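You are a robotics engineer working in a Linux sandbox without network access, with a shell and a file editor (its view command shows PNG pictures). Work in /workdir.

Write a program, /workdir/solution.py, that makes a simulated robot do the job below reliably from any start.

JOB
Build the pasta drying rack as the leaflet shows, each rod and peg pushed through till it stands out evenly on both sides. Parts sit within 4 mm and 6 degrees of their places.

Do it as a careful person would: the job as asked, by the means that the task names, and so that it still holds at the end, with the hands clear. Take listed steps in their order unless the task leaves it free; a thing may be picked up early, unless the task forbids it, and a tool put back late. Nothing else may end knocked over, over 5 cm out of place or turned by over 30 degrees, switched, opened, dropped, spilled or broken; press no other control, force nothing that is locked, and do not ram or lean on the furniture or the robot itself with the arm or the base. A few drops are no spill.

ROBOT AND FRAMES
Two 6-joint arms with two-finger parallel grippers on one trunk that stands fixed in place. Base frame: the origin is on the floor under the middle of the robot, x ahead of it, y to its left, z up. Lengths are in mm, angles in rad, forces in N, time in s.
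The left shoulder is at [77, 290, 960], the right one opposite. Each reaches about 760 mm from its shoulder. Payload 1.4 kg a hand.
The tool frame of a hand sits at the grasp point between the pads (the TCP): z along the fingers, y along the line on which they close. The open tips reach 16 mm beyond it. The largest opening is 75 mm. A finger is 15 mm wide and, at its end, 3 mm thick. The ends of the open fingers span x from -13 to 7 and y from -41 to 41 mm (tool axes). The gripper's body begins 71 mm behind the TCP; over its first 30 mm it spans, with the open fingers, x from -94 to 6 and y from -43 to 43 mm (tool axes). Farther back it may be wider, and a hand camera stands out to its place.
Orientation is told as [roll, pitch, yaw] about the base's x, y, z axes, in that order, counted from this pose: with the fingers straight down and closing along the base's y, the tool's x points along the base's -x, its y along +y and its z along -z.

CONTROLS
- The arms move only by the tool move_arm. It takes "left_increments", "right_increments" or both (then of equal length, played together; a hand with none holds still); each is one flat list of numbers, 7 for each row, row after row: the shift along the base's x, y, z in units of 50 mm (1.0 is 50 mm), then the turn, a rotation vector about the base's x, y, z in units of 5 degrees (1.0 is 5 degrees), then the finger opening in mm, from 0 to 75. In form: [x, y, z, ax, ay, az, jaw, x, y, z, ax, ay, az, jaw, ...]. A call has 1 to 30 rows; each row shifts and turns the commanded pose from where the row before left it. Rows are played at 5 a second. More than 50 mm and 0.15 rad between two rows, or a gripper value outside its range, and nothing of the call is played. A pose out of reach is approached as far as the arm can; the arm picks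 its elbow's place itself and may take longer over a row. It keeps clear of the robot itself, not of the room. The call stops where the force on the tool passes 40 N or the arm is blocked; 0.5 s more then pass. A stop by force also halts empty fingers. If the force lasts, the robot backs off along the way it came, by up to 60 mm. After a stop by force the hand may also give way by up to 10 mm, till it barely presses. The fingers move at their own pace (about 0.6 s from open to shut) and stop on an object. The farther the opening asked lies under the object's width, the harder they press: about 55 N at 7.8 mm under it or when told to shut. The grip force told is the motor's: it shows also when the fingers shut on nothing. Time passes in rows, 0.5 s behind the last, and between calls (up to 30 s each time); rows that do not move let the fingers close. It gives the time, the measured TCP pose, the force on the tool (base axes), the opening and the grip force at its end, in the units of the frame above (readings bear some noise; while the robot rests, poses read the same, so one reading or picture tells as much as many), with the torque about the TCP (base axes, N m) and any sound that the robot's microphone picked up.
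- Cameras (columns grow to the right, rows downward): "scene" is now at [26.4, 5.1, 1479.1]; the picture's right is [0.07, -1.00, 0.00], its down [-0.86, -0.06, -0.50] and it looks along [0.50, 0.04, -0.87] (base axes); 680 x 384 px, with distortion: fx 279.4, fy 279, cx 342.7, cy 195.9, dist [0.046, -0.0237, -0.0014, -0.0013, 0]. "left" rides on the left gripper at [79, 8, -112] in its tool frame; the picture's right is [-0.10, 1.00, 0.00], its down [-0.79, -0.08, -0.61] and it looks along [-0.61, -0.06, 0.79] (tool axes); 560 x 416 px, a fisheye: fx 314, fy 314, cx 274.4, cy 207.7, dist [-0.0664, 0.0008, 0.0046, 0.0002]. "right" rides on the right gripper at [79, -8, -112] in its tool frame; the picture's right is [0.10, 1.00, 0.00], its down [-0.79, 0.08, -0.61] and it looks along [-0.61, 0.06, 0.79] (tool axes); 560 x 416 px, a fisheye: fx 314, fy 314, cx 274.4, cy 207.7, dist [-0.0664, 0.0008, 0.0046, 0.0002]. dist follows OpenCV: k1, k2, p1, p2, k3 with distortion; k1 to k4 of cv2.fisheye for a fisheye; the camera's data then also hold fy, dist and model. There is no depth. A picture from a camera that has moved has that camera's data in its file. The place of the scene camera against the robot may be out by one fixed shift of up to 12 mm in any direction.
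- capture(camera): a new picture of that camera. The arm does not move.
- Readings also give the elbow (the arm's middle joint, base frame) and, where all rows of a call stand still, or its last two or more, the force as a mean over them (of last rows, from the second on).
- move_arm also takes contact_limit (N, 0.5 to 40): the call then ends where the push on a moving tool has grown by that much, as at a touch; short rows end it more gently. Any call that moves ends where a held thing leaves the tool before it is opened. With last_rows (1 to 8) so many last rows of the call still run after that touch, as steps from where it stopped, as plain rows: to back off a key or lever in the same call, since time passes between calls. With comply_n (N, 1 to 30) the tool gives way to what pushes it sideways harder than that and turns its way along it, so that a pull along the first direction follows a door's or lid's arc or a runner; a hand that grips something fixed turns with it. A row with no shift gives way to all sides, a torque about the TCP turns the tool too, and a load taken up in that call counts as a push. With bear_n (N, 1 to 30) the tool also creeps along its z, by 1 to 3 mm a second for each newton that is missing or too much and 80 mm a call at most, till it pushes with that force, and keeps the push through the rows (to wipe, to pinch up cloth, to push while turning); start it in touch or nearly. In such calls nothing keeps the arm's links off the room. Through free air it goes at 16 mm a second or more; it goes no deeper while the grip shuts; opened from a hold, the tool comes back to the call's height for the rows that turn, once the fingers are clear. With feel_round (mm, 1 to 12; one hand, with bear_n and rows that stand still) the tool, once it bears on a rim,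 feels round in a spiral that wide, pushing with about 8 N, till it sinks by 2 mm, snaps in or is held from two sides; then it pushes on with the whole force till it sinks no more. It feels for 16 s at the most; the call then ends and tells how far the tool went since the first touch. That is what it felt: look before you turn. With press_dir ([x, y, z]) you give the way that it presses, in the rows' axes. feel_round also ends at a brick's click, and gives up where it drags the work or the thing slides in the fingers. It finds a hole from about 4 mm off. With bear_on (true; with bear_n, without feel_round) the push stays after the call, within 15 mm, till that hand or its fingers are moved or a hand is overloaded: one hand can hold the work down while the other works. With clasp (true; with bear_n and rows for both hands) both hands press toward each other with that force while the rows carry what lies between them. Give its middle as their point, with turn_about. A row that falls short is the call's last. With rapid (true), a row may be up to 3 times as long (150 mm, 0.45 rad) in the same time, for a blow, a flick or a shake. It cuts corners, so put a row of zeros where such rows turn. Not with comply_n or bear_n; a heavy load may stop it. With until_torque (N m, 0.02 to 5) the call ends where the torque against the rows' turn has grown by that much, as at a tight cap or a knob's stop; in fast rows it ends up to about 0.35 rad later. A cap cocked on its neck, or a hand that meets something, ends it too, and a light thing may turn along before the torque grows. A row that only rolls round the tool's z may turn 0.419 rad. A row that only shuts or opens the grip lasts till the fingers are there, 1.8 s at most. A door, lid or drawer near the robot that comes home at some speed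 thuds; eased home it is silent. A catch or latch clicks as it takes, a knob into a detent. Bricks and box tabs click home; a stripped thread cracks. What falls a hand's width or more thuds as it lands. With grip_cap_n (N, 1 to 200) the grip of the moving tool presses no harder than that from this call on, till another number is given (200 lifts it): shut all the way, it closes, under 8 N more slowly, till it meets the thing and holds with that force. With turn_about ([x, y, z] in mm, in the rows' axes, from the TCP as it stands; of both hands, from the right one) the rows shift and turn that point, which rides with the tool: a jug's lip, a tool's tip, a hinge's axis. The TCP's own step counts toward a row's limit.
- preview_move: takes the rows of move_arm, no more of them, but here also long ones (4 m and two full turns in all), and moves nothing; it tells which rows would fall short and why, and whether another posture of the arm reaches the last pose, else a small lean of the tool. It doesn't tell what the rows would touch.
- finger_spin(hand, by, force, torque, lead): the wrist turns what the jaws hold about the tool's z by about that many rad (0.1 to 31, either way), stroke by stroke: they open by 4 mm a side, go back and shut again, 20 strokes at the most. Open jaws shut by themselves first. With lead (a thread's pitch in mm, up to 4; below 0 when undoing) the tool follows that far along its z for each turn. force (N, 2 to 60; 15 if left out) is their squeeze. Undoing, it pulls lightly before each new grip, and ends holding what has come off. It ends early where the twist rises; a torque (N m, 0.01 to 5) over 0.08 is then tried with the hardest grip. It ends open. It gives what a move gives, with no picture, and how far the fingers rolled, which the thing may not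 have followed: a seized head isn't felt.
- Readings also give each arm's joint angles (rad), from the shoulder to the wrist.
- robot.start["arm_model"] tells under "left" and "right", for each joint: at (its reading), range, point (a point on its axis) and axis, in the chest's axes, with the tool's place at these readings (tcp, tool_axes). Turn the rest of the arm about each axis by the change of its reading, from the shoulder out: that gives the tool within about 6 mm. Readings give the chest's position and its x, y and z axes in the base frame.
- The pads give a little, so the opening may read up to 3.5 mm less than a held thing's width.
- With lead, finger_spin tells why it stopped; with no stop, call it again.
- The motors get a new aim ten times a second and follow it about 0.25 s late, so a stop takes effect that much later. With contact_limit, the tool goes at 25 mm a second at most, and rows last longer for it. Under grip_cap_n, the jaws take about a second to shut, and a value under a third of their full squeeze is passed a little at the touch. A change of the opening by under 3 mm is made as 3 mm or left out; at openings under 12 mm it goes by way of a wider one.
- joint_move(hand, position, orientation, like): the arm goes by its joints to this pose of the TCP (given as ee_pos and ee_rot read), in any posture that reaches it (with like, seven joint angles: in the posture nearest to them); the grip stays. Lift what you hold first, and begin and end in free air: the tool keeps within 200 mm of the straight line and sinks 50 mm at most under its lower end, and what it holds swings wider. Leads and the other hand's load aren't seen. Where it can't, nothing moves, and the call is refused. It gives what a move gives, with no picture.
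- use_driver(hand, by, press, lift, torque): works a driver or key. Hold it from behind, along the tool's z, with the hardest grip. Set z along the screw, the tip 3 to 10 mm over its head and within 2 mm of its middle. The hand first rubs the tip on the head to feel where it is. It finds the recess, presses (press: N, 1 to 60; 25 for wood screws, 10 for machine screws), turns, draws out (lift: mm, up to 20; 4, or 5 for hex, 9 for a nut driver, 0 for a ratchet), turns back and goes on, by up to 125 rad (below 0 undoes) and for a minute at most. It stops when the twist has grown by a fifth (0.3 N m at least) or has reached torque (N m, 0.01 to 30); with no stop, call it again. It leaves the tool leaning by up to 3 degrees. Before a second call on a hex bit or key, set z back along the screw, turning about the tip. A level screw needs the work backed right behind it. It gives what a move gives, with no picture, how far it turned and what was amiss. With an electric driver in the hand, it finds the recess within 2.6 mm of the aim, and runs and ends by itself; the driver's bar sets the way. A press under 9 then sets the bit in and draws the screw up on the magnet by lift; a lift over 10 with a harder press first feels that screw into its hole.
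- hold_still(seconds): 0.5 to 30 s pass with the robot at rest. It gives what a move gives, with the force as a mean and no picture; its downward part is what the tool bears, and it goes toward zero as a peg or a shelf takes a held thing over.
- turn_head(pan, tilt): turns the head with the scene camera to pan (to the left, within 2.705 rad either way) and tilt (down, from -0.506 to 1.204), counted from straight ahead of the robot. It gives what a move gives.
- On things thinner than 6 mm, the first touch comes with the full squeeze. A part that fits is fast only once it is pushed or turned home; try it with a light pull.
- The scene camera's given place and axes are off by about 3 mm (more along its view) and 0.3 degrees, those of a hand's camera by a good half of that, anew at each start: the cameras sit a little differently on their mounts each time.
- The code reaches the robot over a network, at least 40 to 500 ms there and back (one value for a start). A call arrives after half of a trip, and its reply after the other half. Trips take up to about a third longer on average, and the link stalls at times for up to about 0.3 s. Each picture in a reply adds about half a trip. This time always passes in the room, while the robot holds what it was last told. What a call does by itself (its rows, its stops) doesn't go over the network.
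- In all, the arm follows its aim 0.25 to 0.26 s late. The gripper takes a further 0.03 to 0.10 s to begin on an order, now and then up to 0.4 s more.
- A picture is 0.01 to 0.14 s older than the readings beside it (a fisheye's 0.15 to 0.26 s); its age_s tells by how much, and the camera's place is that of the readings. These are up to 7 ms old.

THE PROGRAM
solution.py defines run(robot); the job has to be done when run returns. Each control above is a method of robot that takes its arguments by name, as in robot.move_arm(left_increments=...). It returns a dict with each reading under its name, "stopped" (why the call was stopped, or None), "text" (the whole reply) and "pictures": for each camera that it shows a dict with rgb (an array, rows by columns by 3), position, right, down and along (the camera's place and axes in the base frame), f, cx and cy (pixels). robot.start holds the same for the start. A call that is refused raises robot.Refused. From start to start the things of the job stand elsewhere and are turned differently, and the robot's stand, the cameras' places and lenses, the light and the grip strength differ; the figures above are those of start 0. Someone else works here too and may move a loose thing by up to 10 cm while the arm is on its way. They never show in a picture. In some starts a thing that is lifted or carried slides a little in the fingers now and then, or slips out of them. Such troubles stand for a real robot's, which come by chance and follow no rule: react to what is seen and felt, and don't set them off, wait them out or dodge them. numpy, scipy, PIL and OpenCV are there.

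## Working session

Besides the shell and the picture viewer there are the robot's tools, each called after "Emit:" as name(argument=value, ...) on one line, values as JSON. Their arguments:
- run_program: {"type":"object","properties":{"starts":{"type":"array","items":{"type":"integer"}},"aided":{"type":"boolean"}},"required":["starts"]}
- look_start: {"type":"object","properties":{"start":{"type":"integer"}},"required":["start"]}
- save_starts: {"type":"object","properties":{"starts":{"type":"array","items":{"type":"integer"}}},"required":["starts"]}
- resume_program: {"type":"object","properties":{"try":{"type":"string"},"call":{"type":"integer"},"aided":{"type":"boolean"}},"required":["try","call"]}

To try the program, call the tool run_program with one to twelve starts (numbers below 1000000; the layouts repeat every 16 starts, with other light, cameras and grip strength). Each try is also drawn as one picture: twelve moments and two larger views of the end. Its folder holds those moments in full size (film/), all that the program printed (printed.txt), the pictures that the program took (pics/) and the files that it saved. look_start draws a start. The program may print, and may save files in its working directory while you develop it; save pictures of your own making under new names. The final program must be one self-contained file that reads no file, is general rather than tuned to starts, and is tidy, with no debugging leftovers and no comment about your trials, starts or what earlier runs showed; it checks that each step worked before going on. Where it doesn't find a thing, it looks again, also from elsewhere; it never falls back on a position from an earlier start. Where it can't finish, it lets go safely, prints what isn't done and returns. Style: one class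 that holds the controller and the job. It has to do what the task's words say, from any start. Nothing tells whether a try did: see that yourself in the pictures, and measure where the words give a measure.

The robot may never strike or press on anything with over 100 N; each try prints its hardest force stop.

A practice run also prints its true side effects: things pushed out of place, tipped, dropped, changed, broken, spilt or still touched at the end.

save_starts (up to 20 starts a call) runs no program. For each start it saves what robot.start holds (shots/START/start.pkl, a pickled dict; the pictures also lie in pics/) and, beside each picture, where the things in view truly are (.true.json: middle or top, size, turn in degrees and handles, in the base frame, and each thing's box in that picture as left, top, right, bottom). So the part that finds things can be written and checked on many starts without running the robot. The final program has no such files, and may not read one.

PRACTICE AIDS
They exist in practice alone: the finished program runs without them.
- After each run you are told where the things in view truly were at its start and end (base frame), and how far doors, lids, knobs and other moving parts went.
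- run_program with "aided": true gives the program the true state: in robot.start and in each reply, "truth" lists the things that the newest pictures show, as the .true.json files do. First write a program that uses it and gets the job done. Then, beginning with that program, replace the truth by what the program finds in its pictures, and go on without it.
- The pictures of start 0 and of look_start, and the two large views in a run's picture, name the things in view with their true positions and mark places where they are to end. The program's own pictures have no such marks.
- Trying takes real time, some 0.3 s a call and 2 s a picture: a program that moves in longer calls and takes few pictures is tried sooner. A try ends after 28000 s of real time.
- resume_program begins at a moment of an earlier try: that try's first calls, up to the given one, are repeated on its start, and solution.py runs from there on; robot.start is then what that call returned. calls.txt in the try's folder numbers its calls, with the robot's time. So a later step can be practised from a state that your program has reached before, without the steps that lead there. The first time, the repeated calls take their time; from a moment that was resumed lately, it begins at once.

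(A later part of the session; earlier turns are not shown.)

```bash
cd /workdir && cat src/b_head.py src/c_filter.py
```

```text
# The filter's idea of the arms.
JOINT_OFFSET = np.array([0.01, 0.01, 0.012, 0.06, 0.04, 0.06])
JOINT_PLAY = np.array([0.0005, 0.0007, 0.0007, 0.0015, 0.0015, 0.0015])
TOOL_WANDER = np.array([0.9, 0.9, 0.9, 0.2, 0.2, 0.2])
FRICTION_LAG = np.array([4, 14, 9, 9, 9, 8]) / 1000  # how far a moving joint trails its aim
RUN_UP = np.array([8, 18, 18, 18, 10, 10]) / 1000  # the way after which a joint stops repeatably
PLAY = {"upright": 20, "beam": 20, "rod": 16, "peg": 16}  # how much wider than a part the fingers open
SPOT_SCORE = {"base": (0.6,), "beam": (0.68, 0.62), "upright": (0.62, 0.62), "rod": (0.48, 0.48), "peg": (0.45, 0.62)}
FOUND_SHARE = 0.55  # of a part's expected edges


class Trouble(Exception):
    """A step did not work."""


class RackBuilder:
    """The controller and the job."""

    def __init__(self, robot):
        self.robot, self.reading = robot, robot.start
        self.random = np.random.default_rng(0)
        self.frames, self.arms, self.cov = {}, {}, np.zeros((0, 0))
        self.rests, self.leaflet, self.picture = {}, np.zeros((0, 3)), None
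        self.add_frame("table", None, frame((0, 0, TABLE_Z)), (0, 0, 3, 0, 0, 0))
        for hand in HANDS:
            self.add_arm(hand)

    def add_arm(self, hand):
        """Takes an arm into the filter. Its readings are least off with the fingers down, ahead of the shoulder."""
        tool, gap = self.read_tool(hand), self.reading[hand + "_finger_gap"]
        usual = frame(arm_root(hand) + (330, 0, -100), FINGERS_DOWN)
        arm = self.arms[hand] = SimpleNamespace(
            span=self.add_states(6), errors=np.zeros(6), joints=arm_joints(hand, usual)[0],
            command=tool, drag=np.zeros(6), gap=gap, jaw=float(np.clip(gap, 0, 75)), holds=None, width=0)
        self.cov[arm.span, arm.span] = np.diag(JOINT_OFFSET ** 2)
        self.add_frame(hand + " root", None, np.eye(4), np.zeros(6))
        self.loosen(hand + " root", (30, 30, 30, 0.4, 0.9, 0.4), about=arm_root(hand))
        self.add_frame(hand, hand + " root", np.eye(4), np.zeros(6))
        self.assume(hand, "table", inverse(self.pose("table")) @ usual, (4, 4, 4, None, None, None))
        self.loosen(hand, TOOL_WANDER)
        arm.joints = arm_joints(hand, tool)[0]
        mount = inverse(tool) @ camera_pose(self.reading["pictures"][hand])
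        self.add_frame(hand + " camera", hand, mount, (1.5, 1.5, 1.5, 0.2, 0.2, 0.2))

    def read_tool(self, hand):
        axes = Rotation.from_euler("xyz", self.reading[hand + "_ee_rot"]).as_matrix() @ FINGERS_DOWN
        return frame(self.reading[hand + "_ee_pos"], axes)

    def take_reading(self, reply):
        self.reading = reply
        for hand in HANDS:
            self.follow_arm(hand, arm_joints(hand, self.read_tool(hand))[0])
            self.arms[hand].gap = reply[hand + "_finger_gap"]


    # ---------------------------------------------------------------- the filter

    def add_frame(self, name, parent, pose, spread, kind=None):
        """Takes a frame into the filter, with its pose in its parent and that pose's spread."""
        if name not in self.frames:
            self.frames[name] = SimpleNamespace(span=self.add_states(6))
        entry = self.frames[name]
        entry.parent, entry.pose, entry.kind = parent, pose, kind
        self.cov[entry.span, :] = self.cov[:, entry.span] = 0
        self.loosen(name, spread)

    def add_states(self, count):
        first = len(self.cov)
        self.cov = np.pad(self.cov, (0, count))
        return slice(first, first + count)

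    def loosen(self, name, spread, about=(0, 0, 0)):
        """Allows that a frame has moved: shifts (mm) and turns (degrees) in its own axes."""
        span, lever = self.frames[name].span, adjoint(frame(about))
        self.cov[span, span] += lever @ np.diag((np.array(spread, float) * (1, 1, 1, DEG, DEG, DEG)) ** 2) @ lever.T

    def locate(self, name):
        """A frame's pose in the base frame, and how its small motions follow from the states."""
        entry = self.frames[name]
        pose, slope = self.locate(entry.parent) if entry.parent else (np.eye(4), np.zeros((6, len(self.cov))))
        if name in HANDS:
            arm = self.arms[name]
            tool, points, axes = arm_chain(name, arm.joints + arm.errors)
            slope[:, arm.span] = adjoint(pose) @ np.c_[np.cross(points, axes), axes].T
            pose = pose @ tool
        pose = pose @ entry.pose
        slope[:, entry.span] += adjoint(pose)
        return pose, slope

    def pose(self, name):
        return self.locate(name)[0]

    def relation(self, name, to, at=(0, 0, 0)):
        """The pose of a point of one frame in another, and its slope in that point's axes."""
        (pose, slope), (origin, origin_slope) = self.locate(name), self.locate(to)
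        pose = pose @ frame(at)
        return inverse(origin) @ pose, adjoint(inverse(pose)) @ (slope - origin_slope)

    def doubt(self, name, to, at=(0, 0, 0)):
        slope = self.relation(name, to, at)[1]
        return np.sqrt(np.maximum(np.einsum("ij,jk,ik->i", slope, self.cov, slope), 0))

    def attach(self, name, parent):
        """From now on the frame rides on another one."""
        entry = self.frames[name]
        entry.pose, slope = self.relation(name, parent)
        change = np.eye(len(self.cov))
        change[entry.span] = slope
        self.cov, entry.parent = change @ self.cov @ change.T, parent

    def snapshot(self):
        return {n: f.pose for n, f in self.frames.items()}, {h: a.errors for h, a in self.arms.items()}

    def apply(self, snapshot, step):
        for name, pose in snapshot[0].items():
            self.frames[name].pose = pose @ nudge(step[self.frames[name].span])
        for hand, errors in snapshot[1].items():
            self.arms[hand].errors = errors + step[self.arms[hand].span]

    def assume(self, name, to, pose, spread, at=(0, 0, 0)):
        """Feeds in that a point of a frame has a known pose in another; None leaves an axis free."""
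        known = [i for i, s in enumerate(spread) if s is not None]
        noise = np.array([spread[i] * (1 if i < 3 else DEG) for i in known])
        actual, slope = self.relation(name, to, at)
        miss, slope = offset(inverse(actual) @ pose)[known], slope[known]
        gain = self.cov @ slope.T @ np.linalg.inv(slope @ self.cov @ slope.T + np.diag(noise ** 2))
        self.apply(self.snapshot(), gain @ miss)
        self.cov = self.cov - gain @ slope @ self.cov
        self.cov = (self.cov + self.cov.T) / 2

    def follow_arm(self, hand, joints):
        """Takes in new joint readings; the farther an arm went, the less its old error holds."""
        arm, entry = self.arms[hand], self.frames[hand]
        way, arm.joints = np.abs(joints - arm.joints), joints
        if way.max() < 0.003:
            return
        self.cov[arm.span, arm.span] += np.diag(JOINT_PLAY ** 2 * np.minimum(way / 0.3, 1))
        keep = np.exp(-way.sum() / 0.6)
        entry.pose = nudge(keep * offset(entry.pose))
        self.cov[entry.span, :] *= keep
        self.cov[:, entry.span] *= keep
        self.loosen(hand, np.sqrt(1 - keep ** 2) * TOOL_WANDER + (0.1, 0.1, 0.1, 0.03, 0.03, 0.03), about=(0, 0, -100))

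    # ---------------------------------------------------------------- seeing

    def parts(self):
        return [name for name, entry in self.frames.items() if entry.kind]

    def hand_solids(self, hand, tool, gap):
        """The fingers, the gripper's body and the camera of a hand at a pose."""
        fingers = [moved_solid(tool @ frame(EY * side * gap / 2), FINGERS[side]) for side in (-1, 1)]
        camera = moved_solid(tool @ self.frames[hand + " camera"].pose, CAMERA_BOX.solids[0])
        return fingers + [moved_solid(tool, planes) for planes in PALM.solids] + [camera]

    def screens(self, camera, poses):
        """What can hide an edge from a camera: solids with margins, and the arms' links."""
        solids, links = [], []
        for name, pose in poses.items():
            if self.frames[name].kind:
                solids += [(moved_solid(pose, planes), -0.4) for planes in SHAPES[self.frames[name].kind].solids]
        for hand in HANDS:
            own = self.hand_solids(hand, poses[hand], self.arms[hand].gap)
            if hand == camera:
                solids += [(planes, 1.0) for planes in own[:3]]
            else:
                solids += [(planes, 2.0) for planes in own[:2]] + [(planes, 6.0) for planes in own[2:]]
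                links.append(link_centres(hand, self.arms[hand].joints))
        return solids, np.vstack(links)

    @staticmethod
    def unhidden(screens, eye, points):
        solids, links = screens
        seen = np.ones(len(points), bool)
        for planes, margin in solids:
            seen &= ~hides(planes, eye, points, margin)
        rays, centres = points - eye, links - eye
        share = np.clip(rays @ centres.T / (rays * rays).sum(1)[:, None], 0, 1)
        return seen & (np.linalg.norm(share[..., None] * rays[:, None] - centres, axis=2) > 50).all(1)

    @staticmethod
    def facing_edges(kind, eye):
        """The edge samples of a shape that face an eye: point, direction, way into the part, length, crease."""
        rows = SHAPES[kind].edges
        point, along, face, other, length, code = *np.split(rows[:, :12], 4, 1), rows[:, 12], rows[:, 13]
        view = unit(eye - point)
        a, b = (view * face).sum(1), (view * other).sum(1)
        crease = (a > 0) & (b > 0)
        shown = np.where(code == 1, a > 0.2, (np.maximum(a, b) > 0.1) & ((code == 0) | ~crease))
        sliver = np.where(code == 0, (np.minimum(a, b) > 0) & (np.minimum(a, b) < 0.07), False)
        keep = shown & ~sliver
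        found = [point[keep], along[keep], -(face + other)[keep], length[keep], (crease & (code == 0))[keep]]
        found[2][(code == 1)[keep]] = -other[keep & (code == 1)]
        if kind in ROUND:
            radius, half = ROUND[kind]
            toward, distance = unit(eye * (1, 0, 1)), max(np.hypot(eye[0], eye[2]), radius * 1.5)
            ticks = np.arange(3 - half, half - 2.9, 4.0)[:, None] * EY
            for side in (-1, 1):
                out = radius / distance * toward + side * np.sqrt(1 - (radius / distance) ** 2) * np.cross(EY, toward)
                count = len(ticks)
                more = [ticks + radius * out, np.tile(EY, (count, 1)), np.tile(-out, (count, 1)),
                        np.full(count, 4.0), np.zeros(count, bool)]
                found = [np.concatenate(pair) for pair in zip(found, more)]
        return found

    def expected_edges(self, camera, picture, names):
        """Where the filter expects edges in a picture, and how they move with the states."""
        located = {name: self.locate(name) for name in self.parts() + list(HANDS)}
        view, view_slope = self.locate(camera + " camera")
        screens, into = self.screens(camera, {n: pose for n, (pose, _) in located.items()}), inverse(view)
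        rows = []
        for index, name in enumerate(names):
            pose = located[name][0]
            point, along, inward, length, crease = self.facing_edges(self.frames[name].kind, carry(inverse(pose), view[:3, 3]))
            rows.append(np.c_[carry(pose, point), along @ pose[:3, :3].T, inward @ pose[:3, :3].T, length, crease,
                              np.full(len(point), index)])
        rows = np.vstack(rows)
        local = carry(into, rows[:, :3])
        rows = rows[in_view(picture, project(picture, local)) & (local[:, 2] > 25)]
        rows = rows[self.unhidden(screens, view[:3, 3], rows[:, :3])]
        points, owner = rows[:, :3], rows[:, 11].astype(int)
        pixels = project(picture, carry(into, points))
        by_point = np.stack([project(picture, carry(into, points + 0.01 * axis)) - pixels for axis in np.eye(3)], -1) / 0.01
        along, inward = (np.einsum("nij,nj->ni", by_point, rows[:, k:k + 3]) for k in (3, 6))
        normal = unit(along[:, ::-1] * (1, -1))
        normal *= np.where((normal * inward).sum(1) > 0, -1, 1)[:, None]
        by_motion = np.concatenate([by_point, np.cross(points[:, None], by_point)], 2)
        slope = np.zeros((len(rows), 2, len(self.cov)))
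        for index, name in enumerate(names):
            slope[owner == index] = by_motion[owner == index] @ (located[name][1] - view_slope)
        return SimpleNamespace(pixels=pixels, normal=normal, slope=slope, owner=owner, crease=rows[:, 10] > 0,
                               length=np.linalg.norm(along, axis=1) * rows[:, 9], points=points)

    @staticmethod
    def find_edges(image, edges, reach):
        """For each expected edge, how far out along its normal a fitting one lies, and how strong it is."""
        ticks = np.arange(-np.ceil(reach.max()) - 3, np.ceil(reach.max()) + 3.1, 0.5)
        line = edges.pixels[:, None] + ticks[None, :, None] * edges.normal[:, None]
        across = edges.normal[:, None, ::-1] * (1, -1)
        profile = sum(colours_at(image, line + k * across) for k in (-1.2, 0, 1.2)) / 3
        strength = 2 * np.linalg.norm(gaussian_filter1d(profile, 1.4, axis=1, order=1), axis=2)
        wooden = warmth(profile) > 0.06
        middle = strength[:, 4:-4]
        peak = (middle > strength[:, 3:-5]) & (middle >= strength[:, 5:-3]) & (middle > 2.5) & wooden[:, :-8]
        peak &= wooden[:, 8:] | ~edges.crease[:, None]
        spread = ticks[4:-4] / reach[:, None]
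        score = peak * np.sqrt(np.minimum(middle, 30)) * np.exp(-1.2 * spread ** 2) * (np.abs(spread) <= 1)
        rows, best = np.arange(len(score)), score.argmax(1) + 4
        a, b, c = (strength[rows, best + k] for k in (-1, 0, 1))
        return ticks[best] + 0.25 * (a - c) / np.minimum(a - 2 * b + c, -1e-6), b * (score.max(1) > 0)

    @staticmethod
    def edge_distances(image):
        """For eight ways that an edge can face, the distance to the nearest edge of wood facing so."""
        smooth = cv2.GaussianBlur(image, (0, 0), 0.9)
        dx, dy = cv2.Sobel(smooth, cv2.CV_32F, 1, 0), cv2.Sobel(smooth, cv2.CV_32F, 0, 1)
        channel = (dx * dx + dy * dy).argmax(2)[..., None]
        dx, dy = (np.take_along_axis(d, channel, 2)[..., 0] for d in (dx, dy))
        v, u = np.nonzero(cv2.Canny(dx.astype(np.int16), dy.astype(np.int16), 22, 45, L2gradient=True))
        pixels, normal = np.c_[u, v], unit(np.c_[dx[v, u], dy[v, u]])
        pixels, normal = np.vstack([pixels, pixels]), np.vstack([normal, -normal])
        wooden = warmth(colours_at(image, (pixels - 2.5 * normal)[:, None][:32000])[:, 0]) > 0.08
        pixels, normal = pixels[:32000][wooden], normal[:32000][wooden]
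        maps = np.ones((8, *image.shape[:2]), np.uint8)
        for way in range(8):
            facing = normal @ (np.cos(way * np.pi / 4), np.sin(way * np.pi / 4)) > 0.85
            maps[way, pixels[facing, 1], pixels[facing, 0]] = 0
        return np.array([cv2.distanceTransform(m, cv2.DIST_L2, 3) for m in maps])

    def search_states(self, distances, edges, start):
        """A sampling search, within the filter's doubt, for states that lay the expected edges on real ones."""
        count = min(len(edges.pixels), 350)
        chosen = self.random.choice(len(edges.pixels), count, replace=False, p=edges.length / edges.length.sum())
        values, vectors = np.linalg.eigh(self.cov)
        root = vectors * np.sqrt(np.maximum(values, 0))
        flow = edges.slope[chosen].reshape(2 * count, -1)
        _, sizes, modes = np.linalg.svd(flow @ root, full_matrices=False)
        sizes = sizes / np.sqrt(count)
        basis = root @ modes[:np.clip((sizes > 0.4).sum(), 2, 14)].T
        origin, flow = edges.pixels[chosen].ravel() - flow @ start, flow @ basis
        way = np.round(np.arctan2(*edges.normal[chosen].T[::-1]) / (np.pi / 4)).astype(int) % 8
        height, width = distances.shape[1:]
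        draws = self.random.normal(0, 1.2, (2500, basis.shape[1]))
        for cap in np.geomspace(np.clip(sizes[0], 4, 14), 2.5, 8):
            pixels = (origin + draws @ flow.T + 0.5).astype(np.int32)
            near = distances[way, np.clip(pixels[:, 1::2], 0, height - 1), np.clip(pixels[:, ::2], 0, width - 1)]
            cost = np.minimum(near / cap, 1).mean(1) + 0.004 * (draws ** 2).sum(1)
            best = draws[np.argsort(cost)[:40]]
            parents = best[self.random.integers(0, 40, (3, 700))]
            jitter = self.random.normal(0, 1, parents[0].shape) * np.minimum(0.25 * cap / sizes[:basis.shape[1]], 0.4)
            draws = np.vstack([best, parents[0] + 0.5 * (parents[1] - parents[2]) + jitter])
        return basis @ best[0]

    def fit_picture(self, camera, picture, names):
        """Updates the filter with a picture. Gives, for each part, the share of its expected edges
        that was found and their length in pixels."""
        image = picture["rgb"].astype(np.float32)
        prior, step, result = self.snapshot(), np.zeros(len(self.cov)), {name: (0.0, 0.0) for name in names}
        cov, distances = self.cov, None
        for reach in (None, None, 5.0, 3.5, 2.5, 2.0):
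            edges = self.expected_edges(camera, picture, names)
            if len(edges.pixels) < 12:
                self.apply(prior, 0 * step)
                return result
            slope = np.einsum("ni,nij->nj", edges.normal, edges.slope)
            doubt = np.sqrt(np.maximum(((slope @ self.cov) * slope).sum(1), 0))
            if reach is None:
                if np.percentile(doubt, 90) > (2.0 if distances is None else 7.0):
                    distances = self.edge_distances(image) if distances is None else distances
                    step = self.search_states(distances, edges, step)
                    self.apply(prior, step)
                continue
            miss, strength = self.find_edges(image, edges, np.minimum(1.8 + 3 * doubt, reach))
            weight = np.minimum(edges.length / 6, 1) * (strength > 0) / (0.6 ** 2 + (4 / np.maximum(strength, 1)) ** 2)
            bulge = (edges.owner[:, None] == np.arange(len(names))) * ~edges.crease[:, None] * 0.25
            target, left = miss + slope @ step, miss
            for _ in range(4):
                robust = weight / (1 + (left / (0.22 * reach)) ** 2) ** 1.5
                coupling, own = slope.T @ (robust[:, None] * bulge), 1 + robust @ bulge ** 2
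                information = slope.T @ (robust[:, None] * slope) - coupling @ (coupling / own).T
                pull = slope.T @ (robust * target) - coupling @ ((robust * target) @ bulge / own)
                cov = np.linalg.solve(np.eye(len(step)) + self.cov @ information, self.cov)
                step = cov @ pull
                left = target - slope @ step
                left = left - bulge @ ((robust * left) @ bulge / own)
            self.apply(prior, step)
        self.cov = (cov + cov.T) / 2
        good = (strength > 0) & (np.abs(left) < 0.9)
        for index, name in enumerate(names):
            length = edges.length * (edges.owner == index)
            result[name] = (length @ good / max(length.sum(), 1), length.sum())
        self.last_fit = (edges, good, miss)
        return result
```

```bash
cd /workdir && cat src/d_search.py src/d_seeing.py src/e_motion.py
```

```text
    # ---------------------------------------------------------------- finding

    def spot(self, camera, picture, kind, lie, count, area=WORK_AREA, skip=()):
        """The best places in a picture for a kind of part that lies on the table, clear of the known
        parts but those to skip: score, pose."""
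        axes, middle, top = LIES[kind][lie]
        cell, step = {"peg": (1.5, 6), "peg rest": (3.0, 10), "rod": (2.5, 2)}.get(kind, (3.0, 3))
        places, colours = top_view(picture, self.pose(camera + " camera"), TABLE_Z + top, cell, *area)
        table = table_and_leaflet(colours)[0]
        if not table.any():
            return []
        image, places = likeness(kind, lie, colours, table), places - EZ * (top - middle)
        scores, yaws = np.full(image.shape, -1.0), np.zeros(image.shape)
        for yaw in np.arange(-90, 270 if kind == "upright" else 90, step) * DEG:
            score = cv2.filter2D(image, -1, stencil(kind, turn(EZ * yaw) @ axes, cell), borderType=cv2.BORDER_CONSTANT)
            yaws[score > scores], scores = yaw, np.maximum(score, scores)
        spots, known = [], [(self.frames[name].kind, self.pose(name)) for name in self.parts() if name not in skip]
        while len(spots) < count:
            for other, pose in known:
                scores[depth_in(other, carry(inverse(pose), places)) < (4 if other == "base" and kind in ROUND else 12)] = -1
            best = np.unravel_index(scores.argmax(), scores.shape)
            known = [(kind, frame(places[best], turn(EZ * yaws[best]) @ axes))]
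            spots.append((scores[best], known[0][1]))
        return spots

    def register(self, name, camera, pose, slack):
        """Takes a part that a camera spotted into the filter; it lies level, give or take some slack (mm)."""
        kind, view = name.split()[0], self.pose(camera + " camera")
        upward = np.abs(pose[2, :3]) > 0.7
        spread = np.r_[np.where(upward, slack, 30), np.where(upward, 10, slack / 3)]
        spread[4] *= kind not in ROUND
        self.add_frame(name, "table", shifted(pose, -TABLE_Z * EZ), spread, kind)
        self.assume(name, camera + " camera", inverse(view) @ pose,
                    [None if up else 4 + slack for up in upward] + [(4 if kind == "peg" else 2) if up else None for up in upward])

    def spot_missing(self, camera, picture, area=WORK_AREA):
        """Looks in a picture for the parts whose places are not known."""
        for kind in KIT:
            for lie in range(len(LIES[kind])):
                names = [name for name in self.missing() if name.startswith(kind)]
                if not names or (kind == "peg" and camera == "scene"):
                    break
                spots = self.spot(camera, picture, kind, lie, len(names), area)
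                self.note("spots", kind, lie, [round(score, 2) for score, _ in spots])
                for name, (score, pose) in zip(names, spots):
                    if score > SPOT_SCORE[kind][lie]:
                        if kind == "base" and pose[0, 0] < 0:
                            pose = pose @ frame(axes=turn(EZ * np.pi))
                        disturbed = name in self.frames and kind != "base"
                        self.register(name, camera, pose, (8 if kind in ROUND else 1.5) if disturbed else 0.2)

    def missing(self):
        return [name for name in NAMES if name not in self.parts()]

    def overlook(self, point, height):
        """Brings a free hand's camera high over a point of the table. Gives the hand, or None."""
        for hand in sorted(HANDS, key=lambda side: np.linalg.norm(arm_root(side) - point)):
            heading = np.arctan2(*(point - arm_root(hand))[1::-1])
            body, obstacles = self.body(hand, 75), self.obstacles()
            for lean, aside in product(np.arange(5, 56, 10) * DEG, (0, 0.5, -0.5)):
                pose = frame(point, tool_axes(heading + aside, lean)) @ frame((-15, 0, -height))
                joints, room = self.joints_for(hand, pose)
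                if not self.arms[hand].holds and room > 15 and self.clearance(hand, joints, body, obstacles) > 35:
                    self.travel(hand, pose)
                    self.set_jaw(hand, 75)
                    return hand
        return None

    def note_leaflet(self, picture):
        """Puts a screen of obstacle points where the leaflet stands, with some to spare on both sides."""
        places, colours = top_view(picture, self.pose("scene camera"), TABLE_Z, 3.0, *WORK_AREA)
        sheet = table_and_leaflet(colours)[1]
        columns = np.nonzero(sheet.any(0))[0]
        if len(columns) > 40:
            columns = columns[len(columns) // 4:-len(columns) // 4]
            foot = places[sheet[:, columns].argmax(0), columns]
            line = np.polyfit(foot[:, 1], foot[:, 0], 1)
            y, z = np.meshgrid(foot[:, 1].mean() + np.arange(-300, 301, 15), np.arange(0, 281, 15))
            self.leaflet = np.stack([np.polyval(line, y) + 0.15 * z, y, TABLE_Z + z], -1).reshape(-1, 3)

    def survey(self):
        """Finds the parts whose places are not known: with the head's camera, then with the hands' from above."""
        for hand in HANDS:
            self.travel(hand, home_pose(hand))
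        picture = self.robot.capture(camera="scene")["pictures"]["scene"]
        self.spot_missing("scene", picture)
        if not len(self.leaflet):
            self.note_leaflet(picture)
        hints = []
        if any(name.startswith("peg") for name in self.missing()):
            hints = self.spot("scene", picture, "peg rest", 0, 2) + self.spot("scene", picture, "peg", 1, 3)
        hints = [(pose[:3, 3], 130) for score, pose in sorted(hints, key=lambda hint: -hint[0]) if score > 0.4]
        hints += [(np.array([x, y, TABLE_Z]), 220) for x, y in product((400, 600), (-400, -150, 100, 350))]
        for point, height in hints:
            if not self.missing():
                return
            hand = self.overlook(point, height)
            if hand:
                self.see(hand)
                self.spot_missing(hand, self.picture, (point[:2] - height - 40, point[:2] + height + 40))
                self.see(hand, fresh=False)
        if self.missing():
            raise Trouble("cannot find: " + ", ".join(self.missing()))

    def see(self, camera, fresh=True):
        """Takes a picture into the filter. Gives, for each part well in view, whether it is where it should be."""
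        if fresh:
            self.picture = self.robot.capture(camera=camera)["pictures"][camera]
        picture, names, before, best = self.picture, self.parts(), (self.snapshot(), self.cov.copy()), None
        for attempt in range(4):
            self.restore(*before)
            if attempt >= 2:
                for hand in HANDS:
                    self.loosen(hand, (2.5, 2.5, 2.5, 0.6, 0.6, 0.6), about=(0, 0, -100))
            fits = self.fit_picture(camera, picture, names)
            score = sum(share * length for share, length in fits.values()) / (1 + sum(length for _, length in fits.values()))
            found = {name: share > FOUND_SHARE for name, (share, length) in fits.items() if length > 50}
            if best is None or score > best[0] + 0.02 * attempt:
                best = score, found, self.snapshot(), self.cov, fits
            if all(found.values()) and (score > 0.8 or not found):
                break
        found = best[1]
        self.restore(*best[2:4])
        if not all(found.values()):
            self.restore(*before)
            if any(found.values()):
                self.fit_picture(camera, picture, [name for name in found if found[name]])
        self.note("see", camera, picture, best[4])
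        return found

    def restore(self, snapshot, cov):
        self.apply(snapshot, np.zeros(len(cov)))
        self.cov = cov.copy()

    def view_doubt(self, hand, joints, names, focus):
        """How far off (mm) parts could be near a point after a picture from these joint readings."""
        arm, variance = self.arms[hand], 0.0
        arm.joints, actual = joints, arm.joints
        edges = self.expected_edges(hand, self.robot.start["pictures"][hand], names)
        arm.joints = actual
        for index, name in enumerate(names):
            own = edges.owner == index
            lever = adjoint(frame(carry(inverse(self.pose(name)), focus))) * (1, 1, 1, 1 / 60, 1 / 60, 1 / 60)
            slope = np.einsum("ni,nij->nj", edges.normal[own], edges.slope[own][..., self.frames[name].span]) @ lever
            information = slope.T @ (np.minimum(edges.length[own] / 6, 1)[:, None] * slope) + np.eye(6) / 9
            variance += np.diag(np.linalg.inv(information)) @ (1, 1, 1, 1, self.frames[name].kind not in ROUND, 1)
        return np.sqrt(variance)

    def find_view(self, hand, names, focus, keep_off=None):
        """A free pose from which a hand's camera tells best where some parts are near a point."""
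        arm, count = self.arms[hand], 500
        toward = np.arctan2(*(focus - arm_root(hand))[1::-1])
        angles = self.random.uniform((-1.3, 0.1, -1.7), (1.3, 1.7, 1.7), (count, 3)) + (toward, 0, 0)
        spots = self.random.uniform((-10, -50, 50), (50, 50, 170), (count, 3))
        poses = np.array([frame(focus, tool_axes(*a)) @ frame(-spot) for a, spot in zip(angles, spots)])
        joints, room = self.joints_for(hand, poses)
        body, obstacles = self.body(hand, 75), self.obstacles(arm=OTHER[hand])
        if keep_off is not None:
            obstacles = np.r_[obstacles, keep_off]
        views = []
        for candidate in [arm.joints, *joints[room > 12]]:
            if len(views) < 40 and carry(self.pose_for(hand, candidate), body.points)[:, 2].min() > TABLE_Z + 70 \
                    and self.clearance(hand, candidate, body, obstacles) > 28:
                way = np.linalg.norm((candidate - arm.joints) * JOINT_LEVER)
                views.append((self.view_doubt(hand, candidate, names, focus) * (1 + way / 2500 + 0.15 * (way > 0)), candidate))
        if not views:
            raise Trouble(f"the {hand} hand has no place to look from")
        return min(views, key=lambda view: view[0])[1]

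    def look(self, hand, names, focus, keep_off=None):
        """Looks at parts with a free hand."""
        joints = self.find_view(hand, names, focus, keep_off)
        if self.arms[hand].jaw < 75:
            self.set_jaw(hand, 75)
        if joints is not self.arms[hand].joints:
            self.travel(hand, self.pose_for(hand, joints))
        return self.see(hand)

    # ---------------------------------------------------------------- moving

    def joints_for(self, hand, pose):
        """The joint readings at which a hand truly has a pose, and the room left there (mm, below 0: none)."""
        joints, reach = arm_joints(hand, inverse(self.frames[hand + " root"].pose) @ pose @ inverse(self.frames[hand].pose))
        joints = joints - self.arms[hand].errors
        return joints, np.minimum(reach, 150 * np.minimum(joints - JOINT_LOW, JOINT_HIGH - joints).min(-1))

    def pose_for(self, hand, joints):
        return self.frames[hand + " root"].pose @ arm_pose(hand, joints + self.arms[hand].errors) @ self.frames[hand].pose

    def play(self, hand, aims, **options):
        """Sends the arm through aims, given as the tool's poses in its readings. Gives why it stopped, or None."""
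        arm, rows = self.arms[hand], []
        for aim in aims:
            step = np.r_[aim[:3, 3] - arm.command[:3, 3], turn_of(aim @ inverse(arm.command))]
            count = 1 + int(max(np.linalg.norm(step[:3]) / 48, np.linalg.norm(step[3:]) / 0.14))
            rows += [np.r_[step[:3] / 50 / count, step[3:] / (5 * DEG) / count, arm.jaw]] * count
            arm.command = aim
        for first in range(0, len(rows), 30):
            increments = {hand + "_increments": np.ravel(rows[first:first + 30]).tolist()}
            self.take_reading(self.robot.move_arm(**increments, **options))
            if self.reading["stopped"]:
                arm.command, arm.drag = self.read_tool(hand), np.zeros(6)
                return self.reading["stopped"]
        return None

    def follow(self, hand, path, learn=0.0, **options):
        """Moves through joint readings, aiming ahead by the joints' friction. In free air, a share (learn)
        of what the arm misses at the end is made up for in later moves."""
        arm, aims = self.arms[hand], []
        for before, joints in zip([arm.joints, *path], path):
            arm.drag = np.clip(arm.drag + (joints - before) / 0.003, -1, 1)
            aims.append(arm_pose(hand, joints + FRICTION_LAG * arm.drag))
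        stopped = self.play(hand, aims + aims[-1:] * 2, **options)
        arm.command = blend(arm.command, arm_pose(hand, arm.joints + FRICTION_LAG * arm.drag), learn)
        return stopped

    def line(self, hand, pose, step=12.0, learn=0.0, **options):
        """Moves the hand straight to a pose, by a step (mm) in each row."""
        start = self.pose(hand)
        change = offset(inverse(start) @ pose)
        count = 1 + int(max(np.linalg.norm(change[:3]), 300 * np.linalg.norm(change[3:])) / step)
        path, room = self.joints_for(hand, np.array([blend(start, pose, (k + 1) / count) for k in range(count)]))
        return self.follow(hand, path[:max(1, np.cumprod(room > -2).sum())], learn, **options)

    def stroke(self, hand, pose, way, back=25.0, learn=1.0):
        """Backs off and runs up to a pose along a way. Small moves stick, but the same stroke ends alike each time."""
        path = self.joints_for(hand, np.array([shifted(pose, -share * back * way) for share in (1, 0.65, 0.3, 0)]))[0]
        run = path[-1] - path[0]
        start = path[0] - np.where(run < 0, -1, 1) * np.maximum(RUN_UP - np.abs(run), 0)
        return self.follow(hand, [(self.arms[hand].joints + start) / 2, start, start, start, *path[1:]], learn)

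    def set_jaw(self, hand, jaw, **options):
        arm = self.arms[hand]
        arm.jaw = float(np.clip(jaw, 0, 75))
        self.play(hand, [arm.command] * 4, **options)

    def body(self, hand, gap, load=None):
        """A hand's solids and points on them in its own axes; load is the kind and pose of a held part."""
        solids = self.hand_solids(hand, np.eye(4), gap)
        points = [finger_skin(side) + EY * side * gap / 2 for side in (-1, 1)]
        points += [PALM.skin[::7], carry(self.frames[hand + " camera"].pose, CAMERA_BOX.skin[::3])]
        if load:
            solids += [moved_solid(load[1], planes) for planes in SHAPES[load[0]].solids]
            points.append(carry(load[1], SHAPES[load[0]].skin[::3]))
        points = np.vstack(points)
        size = max(len(planes) for planes in solids)
        return SimpleNamespace(planes=np.vstack([np.resize(planes, (size, 4)) for planes in solids]), count=len(solids),
                               points=points, low=points.min(0), high=points.max(0))

    def load(self, hand):
        name = self.arms[hand].holds
        return name and (self.frames[name].kind, inverse(self.pose(hand)) @ self.pose(name))

    def arm_points(self, hand, joints, body):
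        """An arm as an obstacle: points, each with a radius."""
        points, links = carry(self.pose_for(hand, joints), body.points), link_centres(hand, joints)
        return np.r_[np.c_[points, np.zeros(len(points))], np.c_[links, np.full(len(links), LINK_RADIUS)]]

    def obstacles(self, ignore=(), arm=None):
        """Points on the things on the table, and on an arm if one is named."""
        things = [(self.frames[name].kind, self.pose(name)) for name in self.parts() if name not in ignore]
        points = np.vstack([PLATFORM] + [carry(pose, SHAPES[kind].skin) for kind, pose in things + list(self.rests.items())])
        points = np.r_[np.c_[points, np.zeros(len(points))], np.c_[self.leaflet, np.full(len(self.leaflet), 8)]]
        if arm:
            points = np.r_[points, self.arm_points(arm, self.arms[arm].joints, self.body(arm, self.arms[arm].gap))]
        return points

    @staticmethod
    def body_clearance(body, tool, obstacles, most):
        local, radius = carry(inverse(tool), obstacles[:, :3]), obstacles[:, 3]
        near = np.maximum(body.low - local, local - body.high).max(1) - radius < most
        if not near.any():
            return most
        depth = (body.planes[:, :3] @ local[near].T + body.planes[:, 3:]).reshape(body.count, -1, near.sum())
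        return min(most, (depth.max(1).min(0) - radius[near]).min())

    def clearance(self, hand, joints, body, obstacles, most=40.0):
        """How far an arm with its hand stays from the obstacles and the table."""
        tool, links = self.pose_for(hand, joints), link_centres(hand, joints)
        points = carry(tool, body.points)
        least = min(most, points[:, 2].min() - self.frames["table"].pose[2, 3])
        high = obstacles[obstacles[:, 2] + obstacles[:, 3] > links[6:, 2].min() - LINK_RADIUS - most]
        if len(high):
            least = min(least, (cdist(links[6:], high[:, :3]) - high[:, 3]).min() - LINK_RADIUS)
        upper_arm = np.c_[links[:6], np.full(6, LINK_RADIUS)]
        return self.body_clearance(body, tool, np.r_[obstacles, upper_arm], least)

    def route(self, hand, goal):
        """A free way to joint readings, as the corners of straight legs."""
        arm = self.arms[hand]
        body, obstacles = self.body(hand, arm.gap, self.load(hand)), self.obstacles([arm.holds], OTHER[hand])
        nodes = [arm.joints, goal]
        ends = [(joints, self.clearance(hand, joints, body, obstacles)) for joints in nodes]

        def free(start, end, margin):
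            length, share = max(np.abs(end - start) @ JOINT_LEVER, 1), 0.0
            while share < 1:
                joints = start + share * (end - start)
                need = min([margin] + [room - 2 + 0.06 * np.abs(joints - near) @ JOINT_LEVER for near, room in ends])
                room = self.clearance(hand, joints, body, obstacles, 60)
                if room < need:
                    return False
                share += max(1.5 * room, 15) / length
            return True

        for pose in [self.pose_for(hand, joints) for joints in nodes]:
            back = -pose[:3, 2]
            vias = [shifted(pose, by) for by in (50 * EZ, 120 * EZ, 50 * back, 110 * back, 60 * (back + EZ), 130 * (back + EZ))]
            nodes += [joints for joints, room in zip(*self.joints_for(hand, np.array(vias))) if room > 5]
        for share in self.random.uniform(0, 1, 50):
            joints = arm.joints + share * (goal - arm.joints) + self.random.normal((0, -0.35, 0, -0.1, 0, 0), 0.3)
            if self.joints_for(hand, self.pose_for(hand, joints))[1] > 10 and joints[2] > 0.6:
                nodes.append(joints)
        for margin in (30, 15, 7):
            lengths, checked = cdist(nodes * JOINT_LEVER, nodes * JOINT_LEVER) + 60, set()
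            while True:
                before, way = dijkstra(lengths, indices=0, return_predecessors=True)[1], [1]
                while way[0] > 0:
                    way.insert(0, before[way[0]])
                if way[0] < 0:
                    break
                for leg in zip(way, way[1:]):
                    if leg not in checked and not free(nodes[leg[0]], nodes[leg[1]], margin):
                        lengths[leg] = lengths[leg[::-1]] = np.inf
                        break
                    checked.add(leg)
                else:
                    return [nodes[k] for k in way]
        return None

    def travel(self, hand, pose):
        """Takes a hand to a pose by a free way; the other hand steps aside if it has to."""
        goal, other = self.joints_for(hand, pose)[0], OTHER[hand]
        if np.abs(goal - self.arms[hand].joints).max() < 0.02:
            return
        legs = self.route(hand, goal)
        if legs is None and not self.arms[other].holds and np.abs(self.pose(other) - home_pose(other)).max() > 30:
            self.travel(other, home_pose(other))
            legs = self.route(hand, goal)
        if legs is None:
            raise Trouble(f"no free way for the {hand} hand")
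        path = []
        for start, end in zip(legs, legs[1:]):
            count = 2 + int(np.linalg.norm((end - start) * JOINT_LEVER) / 28)
            path += [start + (end - start) * (1 - np.cos(np.pi * (k + 1) / count)) / 2 for k in range(count)]
        if self.follow(hand, path, 0.6):
            raise Trouble(f"the {hand} arm was stopped on its way")
```

```bash
cd /workdir && cat src/f_holding.py src/g_fitting.py src/h_job.py dev/harness.py dev/build.py dev/show.py; ls dev runs
```

```text
    # ---------------------------------------------------------------- taking and handing over

    def rate_grips(self, hand, name, options, courses, margin):
        """For each grip with which a hand can take a part along one of some courses, and get in and out
        at its end: a rating, and the course with the part turned the best way round."""
        kind, rated = self.frames[name].kind, {}
        courses = np.array([np.array(course) @ symmetry for course in courses for symmetry in symmetries(kind)])
        obstacles, itself = self.obstacles([name]), np.c_[SHAPES[kind].skin, np.zeros(len(SHAPES[kind].skin))]
        obstacles = obstacles[cdist(obstacles[:, :3], courses[0, -1:, :3, 3])[:, 0] < 420]
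        bodies = {width: self.body(hand, width + PLAY[kind]) for width in {grip.width for grip in options}}
        for index, grip in enumerate(options):
            body = bodies[grip.width]
            if self.body_clearance(body, grip.pose, itself, 6) < 5:
                continue
            poses = courses @ grip.pose
            joints, room = self.joints_for(hand, np.concatenate([poses, poses[:, -1:] @ frame(-45 * EZ)], 1))
            room = np.where(np.abs(np.diff(joints, axis=1)).max((1, 2)) < 1, room.min(1), 0)
            for way in np.argsort(-room)[:(room > 8).sum()]:
                rating, least = grip.rating - 150 / room[way], 12.0
                if index in rated and rating + least <= rated[index][0]:
                    break
                for step in joints[way, ::-1]:
                    least = self.clearance(hand, step, body, obstacles, least) if least >= margin else least
                if least >= margin and (index not in rated or rating + least > rated[index][0]):
                    rated[index] = rating + least, courses[way]
        return rated

    def find_meeting(self, name, giver, given, taker, taken):
        """A pose of a part in the air at which one hand's grip and the other's can both be had."""
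        kind, count = self.frames[name].kind, 1500
        giving, taking = self.body(giver, given.width + PLAY[kind]), self.body(taker, taken.width + 2 * PLAY[kind])
        obstacles, meetings = self.obstacles([name]), []
        for symmetry in symmetries(kind)[::3 if kind in ROUND else 1]:
            grip = symmetry @ taken.pose
            points = np.c_[carry(given.pose, giving.points), np.zeros(len(giving.points))]
            if min(self.body_clearance(taking, grip @ frame(-back * EZ), points, 20) for back in (0, 40)) < 12:
                continue
            poses = np.tile(np.eye(4), (count, 1, 1))
            poses[:, :3, :3] = Rotation.random(count, self.random).as_matrix()
            poses[:, :3, 3] = self.random.uniform((330, -130, 900), (520, 130, 1060), (count, 3))
            reached = [self.joints_for(hand, poses @ tool @ frame(-back * EZ))
                       for hand, tool in ((giver, given.pose), (taker, grip)) for back in (0, 55)]
            room = np.min([room for _, room in reached], 0)
            meetings += [(room[k], poses[k], grip, reached[0][0][k], reached[2][0][k]) for k in np.nonzero(room > 20)[0]]
        loaded = self.body(giver, given.width, (kind, inverse(given.pose)))
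        for _, pose, grip, first, second in sorted(meetings, key=lambda meeting: meeting[1][2, 3] / 6 - meeting[0])[:40]:
            crowd = np.r_[obstacles, self.arm_points(giver, first, giving)]
            if self.clearance(giver, first, loaded, obstacles) > 35 and self.clearance(taker, second, taking, obstacles) > 35 \
                    and self.clearance(taker, second, taking, crowd) > 10:
                return pose, grip
        return None

    def holder(self, name):
        return next((hand for hand in HANDS if self.arms[hand].holds == name), None)

    def present_grip(self, hand):
        return SimpleNamespace(pose=inverse(self.load(hand)[1]), width=self.arms[hand].width, rating=0)

    def bring(self, name, courses):
        """Gets a part into a hand that can take it along one of the courses. Gives the hand and the course."""
        options = grips(self.frames[name].kind)
        if not self.holder(name):
            self.pick(name, options, courses)
        for _ in range(3):
            giver = self.holder(name)
            given, taker = self.present_grip(giver), OTHER[giver]
            rated = self.rate_grips(giver, name, [given], courses, 3)
            if rated:
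                return giver, rated[0][1]
            rated = self.rate_grips(taker, name, options, courses, 7)
            order = sorted(rated, key=lambda k: -rated[k][0]) or self.random.permutation(len(options))
            for index in order[:60]:
                meeting = self.find_meeting(name, giver, given, taker, options[index])
                if meeting:
                    self.hand_over(name, *meeting, options[index].width)
                    break
        raise Trouble(f"no hand can take the {name} to its place")

    def pick(self, name, options, courses):
        """Picks a part up, if that can be done with a grip that also serves for one of the courses."""
        pose, kind, plans = self.pose(name), self.frames[name].kind, []
        self.rests = {}
        if kind in ROUND and 17 < self.frames[name].pose[2, 3] < 25:
            level = turn(EZ * np.arctan2(-pose[0, 1], pose[1, 1]))
            self.rests[kind + " rest"] = frame((*pose[:2, 3], self.pose("table")[2, 3] + 3), level)
        for hand in HANDS:
            picks = self.rate_grips(hand, name, options, [[shifted(pose, 50 * EZ), pose]], 2.5)
            usable = [options[index] for index in picks]
            places = self.rate_grips(hand, name, usable, courses, 7) if usable else {}
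            for k, (grip, (rating, course)) in enumerate(zip(usable, picks.values())):
                plans.append((rating + (places[k][0] if k in places else -25), hand, inverse(pose) @ course[-1] @ grip.pose, grip.width))
        if not plans:
            raise Trouble(f"no hand can take the {name} where it lies")
        _, hand, grip, width = max(plans, key=lambda plan: plan[0])
        self.grasp(hand, name, grip, width)
        self.line(hand, shifted(self.pose(hand), 60 * EZ), 10)
        self.check_hold(hand)

    def grasp(self, hand, name, grip, width):
        """Closes a hand on a part, at a pose in the part's axes."""
        arm, kind = self.arms[hand], self.frames[name].kind
        self.travel(hand, self.pose(name) @ grip @ frame(-50 * EZ))
        self.set_jaw(hand, 75)
        for back in (25, 0, 0, 0):
            if back and not self.see(hand).get(name, True):
                raise Trouble(f"the {name} is not where it was")
            if arm.jaw == 75:
                self.set_jaw(hand, width + PLAY[kind] * (2 if self.holder(name) else 1))
            goal = self.pose(name) @ grip @ frame(-back * EZ)
            if self.stroke(hand, goal, goal[:3, 2], 22 if back else 32):
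                raise Trouble(f"the fingers ran into something at the {name}")
            if back and not self.see(hand).get(name, True):
                raise Trouble(f"the {name} is not where it was")
            miss = offset(inverse(goal) @ self.pose(hand))
            self.note("grasp", name, back, miss)
            if not back and (np.abs(miss[:3]) < (3, 2, 2)).all():
                break
        self.set_jaw(hand, 0)
        if not width - 4.5 < arm.gap < width + 2:
            raise Trouble(f"the fingers did not close on the {name}")
        arm.holds, arm.width = name, width
        self.seat_in_hand(hand)

    def seat_in_hand(self, hand):
        """Tells the filter that a part lies flat between the pads, and that it may have slid along them."""
        name = self.arms[hand].holds
        kind, pose = self.load(hand)
        if kind in ROUND:
            along = unit(pose[:3, 1] * (1, 0, 1))
            axes = np.c_[EY, along, np.cross(EY, along)]
        else:
            across = pose[:3, np.abs(pose[1, :3]).argmax()]
            axes = turn(np.cross(across * np.sign(across[1]), EY)) @ pose[:3, :3]
        pinch = carry(inverse(pose), (0, 0, 8))
        self.add_frame(name, hand, frame((np.array((0, 0, 8)) - axes @ pinch) * (1, 0, 1), axes), np.zeros(6), kind)
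        self.allow_slip(hand, 1.0)

    def allow_slip(self, hand, size):
        name = self.arms[hand].holds
        kind, pose = self.load(hand)
        across = np.abs(pose[1, :3]) > 0.7
        spread = size * np.r_[np.where(across, 0.3, 2.0), np.where(across, 2.0, 0.3)]
        spread[4] *= kind not in ROUND
        self.loosen(name, spread, about=carry(inverse(pose), (0, 0, 8)))

    def check_hold(self, hand):
        arm = self.arms[hand]
        if arm.gap < arm.width - 5:
            raise Trouble(f"the {arm.holds} slipped out of the fingers")

    def release(self, hand, parent):
        """Opens a hand and draws it back; what it held now rides on another frame."""
        arm = self.arms[hand]
        name, arm.holds = arm.holds, None
        if self.frames[name].parent == hand:
            self.attach(name, parent)
        self.set_jaw(hand, arm.width + PLAY[self.frames[name].kind])
        self.line(hand, self.pose(hand) @ frame(-45 * EZ), 10, 0.6)

    def hand_over(self, name, pose, grip, width):
        giver = self.holder(name)
        self.travel(giver, pose @ inverse(self.load(giver)[1]))
        self.check_hold(giver)
        self.allow_slip(giver, 1.0)
        self.grasp(OTHER[giver], name, grip, width)
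        self.release(giver, OTHER[giver])
        self.check_hold(OTHER[giver])

    # ---------------------------------------------------------------- fitting

    def in_rack(self, name):
        return inverse(self.pose("base")) @ self.pose(name)

    def tool_for(self, hand, pose):
        """The hand's pose that gives what it holds a pose in the rack's axes."""
        return self.pose("base") @ pose @ inverse(self.load(hand)[1])

    def line_up(self, hand, pose, tip, way, tolerance):
        """Brings a held part to a pose in the rack's axes by strokes along a way, till its tip is in line."""
        name = self.arms[hand].holds
        for attempt in range(8):
            if self.stroke(hand, self.tool_for(hand, pose), self.pose("base")[:3, :3] @ way, learn=1.0 if attempt < 3 else 0.7):
                raise Trouble(f"the {name} ran into something")
            self.check_hold(hand)
            self.see(OTHER[hand])
            actual = self.in_rack(name)
            miss, twist = carry(actual, tip) - carry(pose, tip), turn_of(actual @ inverse(pose))
            self.note("line up", name, miss, twist / DEG, self.doubt(name, "base", tip)[:3])
            if np.linalg.norm(np.cross(miss, way)) < tolerance and np.linalg.norm(twist) < 0.8 * DEG and abs(miss @ way) < 2:
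                return True
        return False

    def stand_upright(self, name, x):
        place, foot = frame((x, 0, UPRIGHT_Z)), -TOP_Z * EZ
        hand, course = self.bring(name, [[self.pose("base") @ shifted(place, lift * EZ) for lift in (60, 0)]])
        place = inverse(self.pose("base")) @ course[-1]
        self.travel(hand, self.tool_for(hand, shifted(place, 50 * EZ)))
        self.check_hold(hand)
        self.allow_slip(hand, 1.0)
        self.look(OTHER[hand], [name, "base"], carry(self.pose("base"), (x, 0, 25)))
        self.line_up(hand, shifted(place, 25 * EZ), foot, -EZ, 0.7)
        down = -self.pose("base")[:3, 2]
        self.stroke(hand, self.tool_for(hand, shifted(place, 16 * EZ)), down, learn=0)
        self.allow_slip(hand, 0.5)
        self.see(OTHER[hand])
        self.note("entered", offset(inverse(place) @ self.in_rack(name)) * (1, 1, 1, 57, 57, 57))
        self.line(hand, self.tool_for(hand, shifted(place, -3 * EZ)), 5)
        self.allow_slip(hand, 0.5)
        self.see(OTHER[hand])
        self.note("pushed", offset(inverse(place) @ self.in_rack(name)) * (1, 1, 1, 57, 57, 57))
        self.release(hand, "base")
        self.loosen(name, (1, 1, 3, 1, 1, 1), about=foot)
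        self.loosen("base", (1, 1, 0, 0, 0, 0.5))
        self.see(OTHER[hand])
        self.note("released", offset(inverse(place) @ self.in_rack(name)) * (1, 1, 1, 57, 57, 57))

    def note(self, *what):
        pass

    # ---------------------------------------------------------------- the job

    def get_ready(self):
        """Finds the kit, and shows it to both hands' cameras so that the filter learns the arms' errors."""
        self.take_reading(self.robot.turn_head(pan=0.0, tilt=1.0))
        picture = self.robot.capture(camera="scene")["pictures"]["scene"]
        self.add_frame("scene camera", None, camera_pose(picture), (7, 7, 8, 0.35, 0.35, 0.35))
        self.survey()
        for names in (["beam", "upright 0", "upright 1"], ["base", "rod 0", "rod 4"]):
            hand = self.overlook(np.mean([self.pose(name)[:3, 3] for name in names], 0), 170)
            if hand:
                self.see(hand)
"""dev only: logging robot, checkpoints, overlays"""
from util import *
import os, traceback
class Bot:
    def __init__(s,robot,n=0): s.r=robot; s.start=robot.start; s.Refused=robot.Refused; s.n=n; s.last=robot.start; s.truth={}
    def __getattr__(s,k):
        f=getattr(s.r,k)
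        def call(**kw):
            r=f(**kw); s.n+=1; s.last=r
            odd=[l for l in r.get('text','').split('\n') if l and not l.startswith(('time_s','left_','right_','chest','head','truth'))]
            if odd and k!='capture': print(f'[{s.n}] TEXT',' / '.join(odd)[:300])
            if r.get('stopped'): print(f'[{s.n}] STOPPED',k,r['stopped'])
            return r
        return call
class Dev(RackBuilder):
    quiet=False
    def note(s,*w):
        n=s.robot.n
        if w[0]=='see':
            _,cam,pic,fits=w
            os.makedirs('ov',exist_ok=True)
            try: cv2.imwrite(f'ov/{n:03d}_{cam}.jpg',overlay(s,cam,pic)[:,:,::-1])
            except Exception: pass
            if not s.quiet or any(sh<.7 and l>50 for sh,l in fits.values()): print(f'[{n}] see {cam}',' '.join(f"{k.replace(' ','')[:2]+k[-1]}:{sh:.2f}/{l:.0f}" for k,(sh,l) in fits.items() if l>50 and (sh<.8 or l>400)))
        else: print(f'[{n}]',*w)
    def see(s,camera,*a,**k):
        if s.keep: s.checkpoint(f'see{s.robot.n+1}',quiet=True)
        r=super().see(camera,*a,**k)
        if s.keep: pickle.dump(s.robot.last,open(f'ck/pic{s.robot.n}.pkl','wb'))
        return r
    keep=True
    def checkpoint(s,tag,quiet=False):
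        os.makedirs('ck',exist_ok=True)
        d={k:v for k,v in s.__dict__.items() if k not in('robot','last_fit')}
        d['reading']={k:v for k,v in d['reading'].items() if k!='pictures'}
        st={'pictures':{c:{k:(v if k!='rgb' else np.zeros(v.shape[:2]+(0,))) for k,v in p.items()} for c,p in s.robot.start['pictures'].items()}}
        pickle.dump((d,s.robot.n,st),open(f'ck/{tag}.pkl','wb'))
        if not quiet: print(f'[{s.robot.n}] checkpoint',tag,'t=%.0f'%s.reading['time_s'])
    @classmethod
    def resume(cls,robot,path):
        d,n,st=pickle.load(open(path,'rb')); c=cls.__new__(cls); c.__dict__.update(d)
        c.robot=Bot(robot,n) if robot else SimpleNamespace(n=n); c.robot.start=st; return c
def seed(c,things): seed_truth(c,things)
def compare(c,things):
    """filter minus truth for the parts"""
    out=''
    for t in things:
        k=KIND.get(t['name']); N=[n for n in c.parts() if n.startswith(k or '?')]
        if N:
            n=min(N,key=lambda n:np.linalg.norm(c.pose(n)[:3,3]-t['centre'])); e=c.pose(n)[:3,3]-t['centre']
            out+=' %s(%.0f %.0f %.0f)'%(n[:2]+n[-1],*e)
    return out
def guarded(f):
    def run(robot):
        t=time.time()
        try: f(robot)
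        except Exception: print(traceback.format_exc()[-1500:])
        print('real %.0f s'%(time.time()-t))
    return run
import glob
open('/workdir/dev/rack.py','w').write(''.join(open(f).read() for f in sorted(glob.glob('/workdir/src/*.py'))))
import sys,glob,cv2
from util import mosaic
d=sys.argv[1]; ims=[]
for n in sys.argv[2:]:
    f=glob.glob(f'/workdir/runs/{d}*/ov/{int(n):03d}_*') if n.isdigit() else glob.glob(f'/workdir/runs/{d}*/film/*{n[1:]}*')
    ims.append(cv2.imread(sorted(f)[0])[:,:,::-1])
mosaic(ims,min(len(ims),2 if len(ims) in(2,4) else 3))
dev:
__pycache__
build.py
calib.pkl
ctl.py
harness.py
lib.py
measure.py
rack.py
show.py
t1.py
t10.py
t2.py
t3.py
t4.py
t5.py
t6.py
t7.py
t8.py
t9.py
util.py

runs:
002_start1
003_start0
004_start0
005_start1
006_start1
007_start0
007_start13
007_start4
008_start0
009_start16
009_start17
009_start18
009_start19
009_start20
009_start21
009_start22
009_start23
010_start0
011_start0
```

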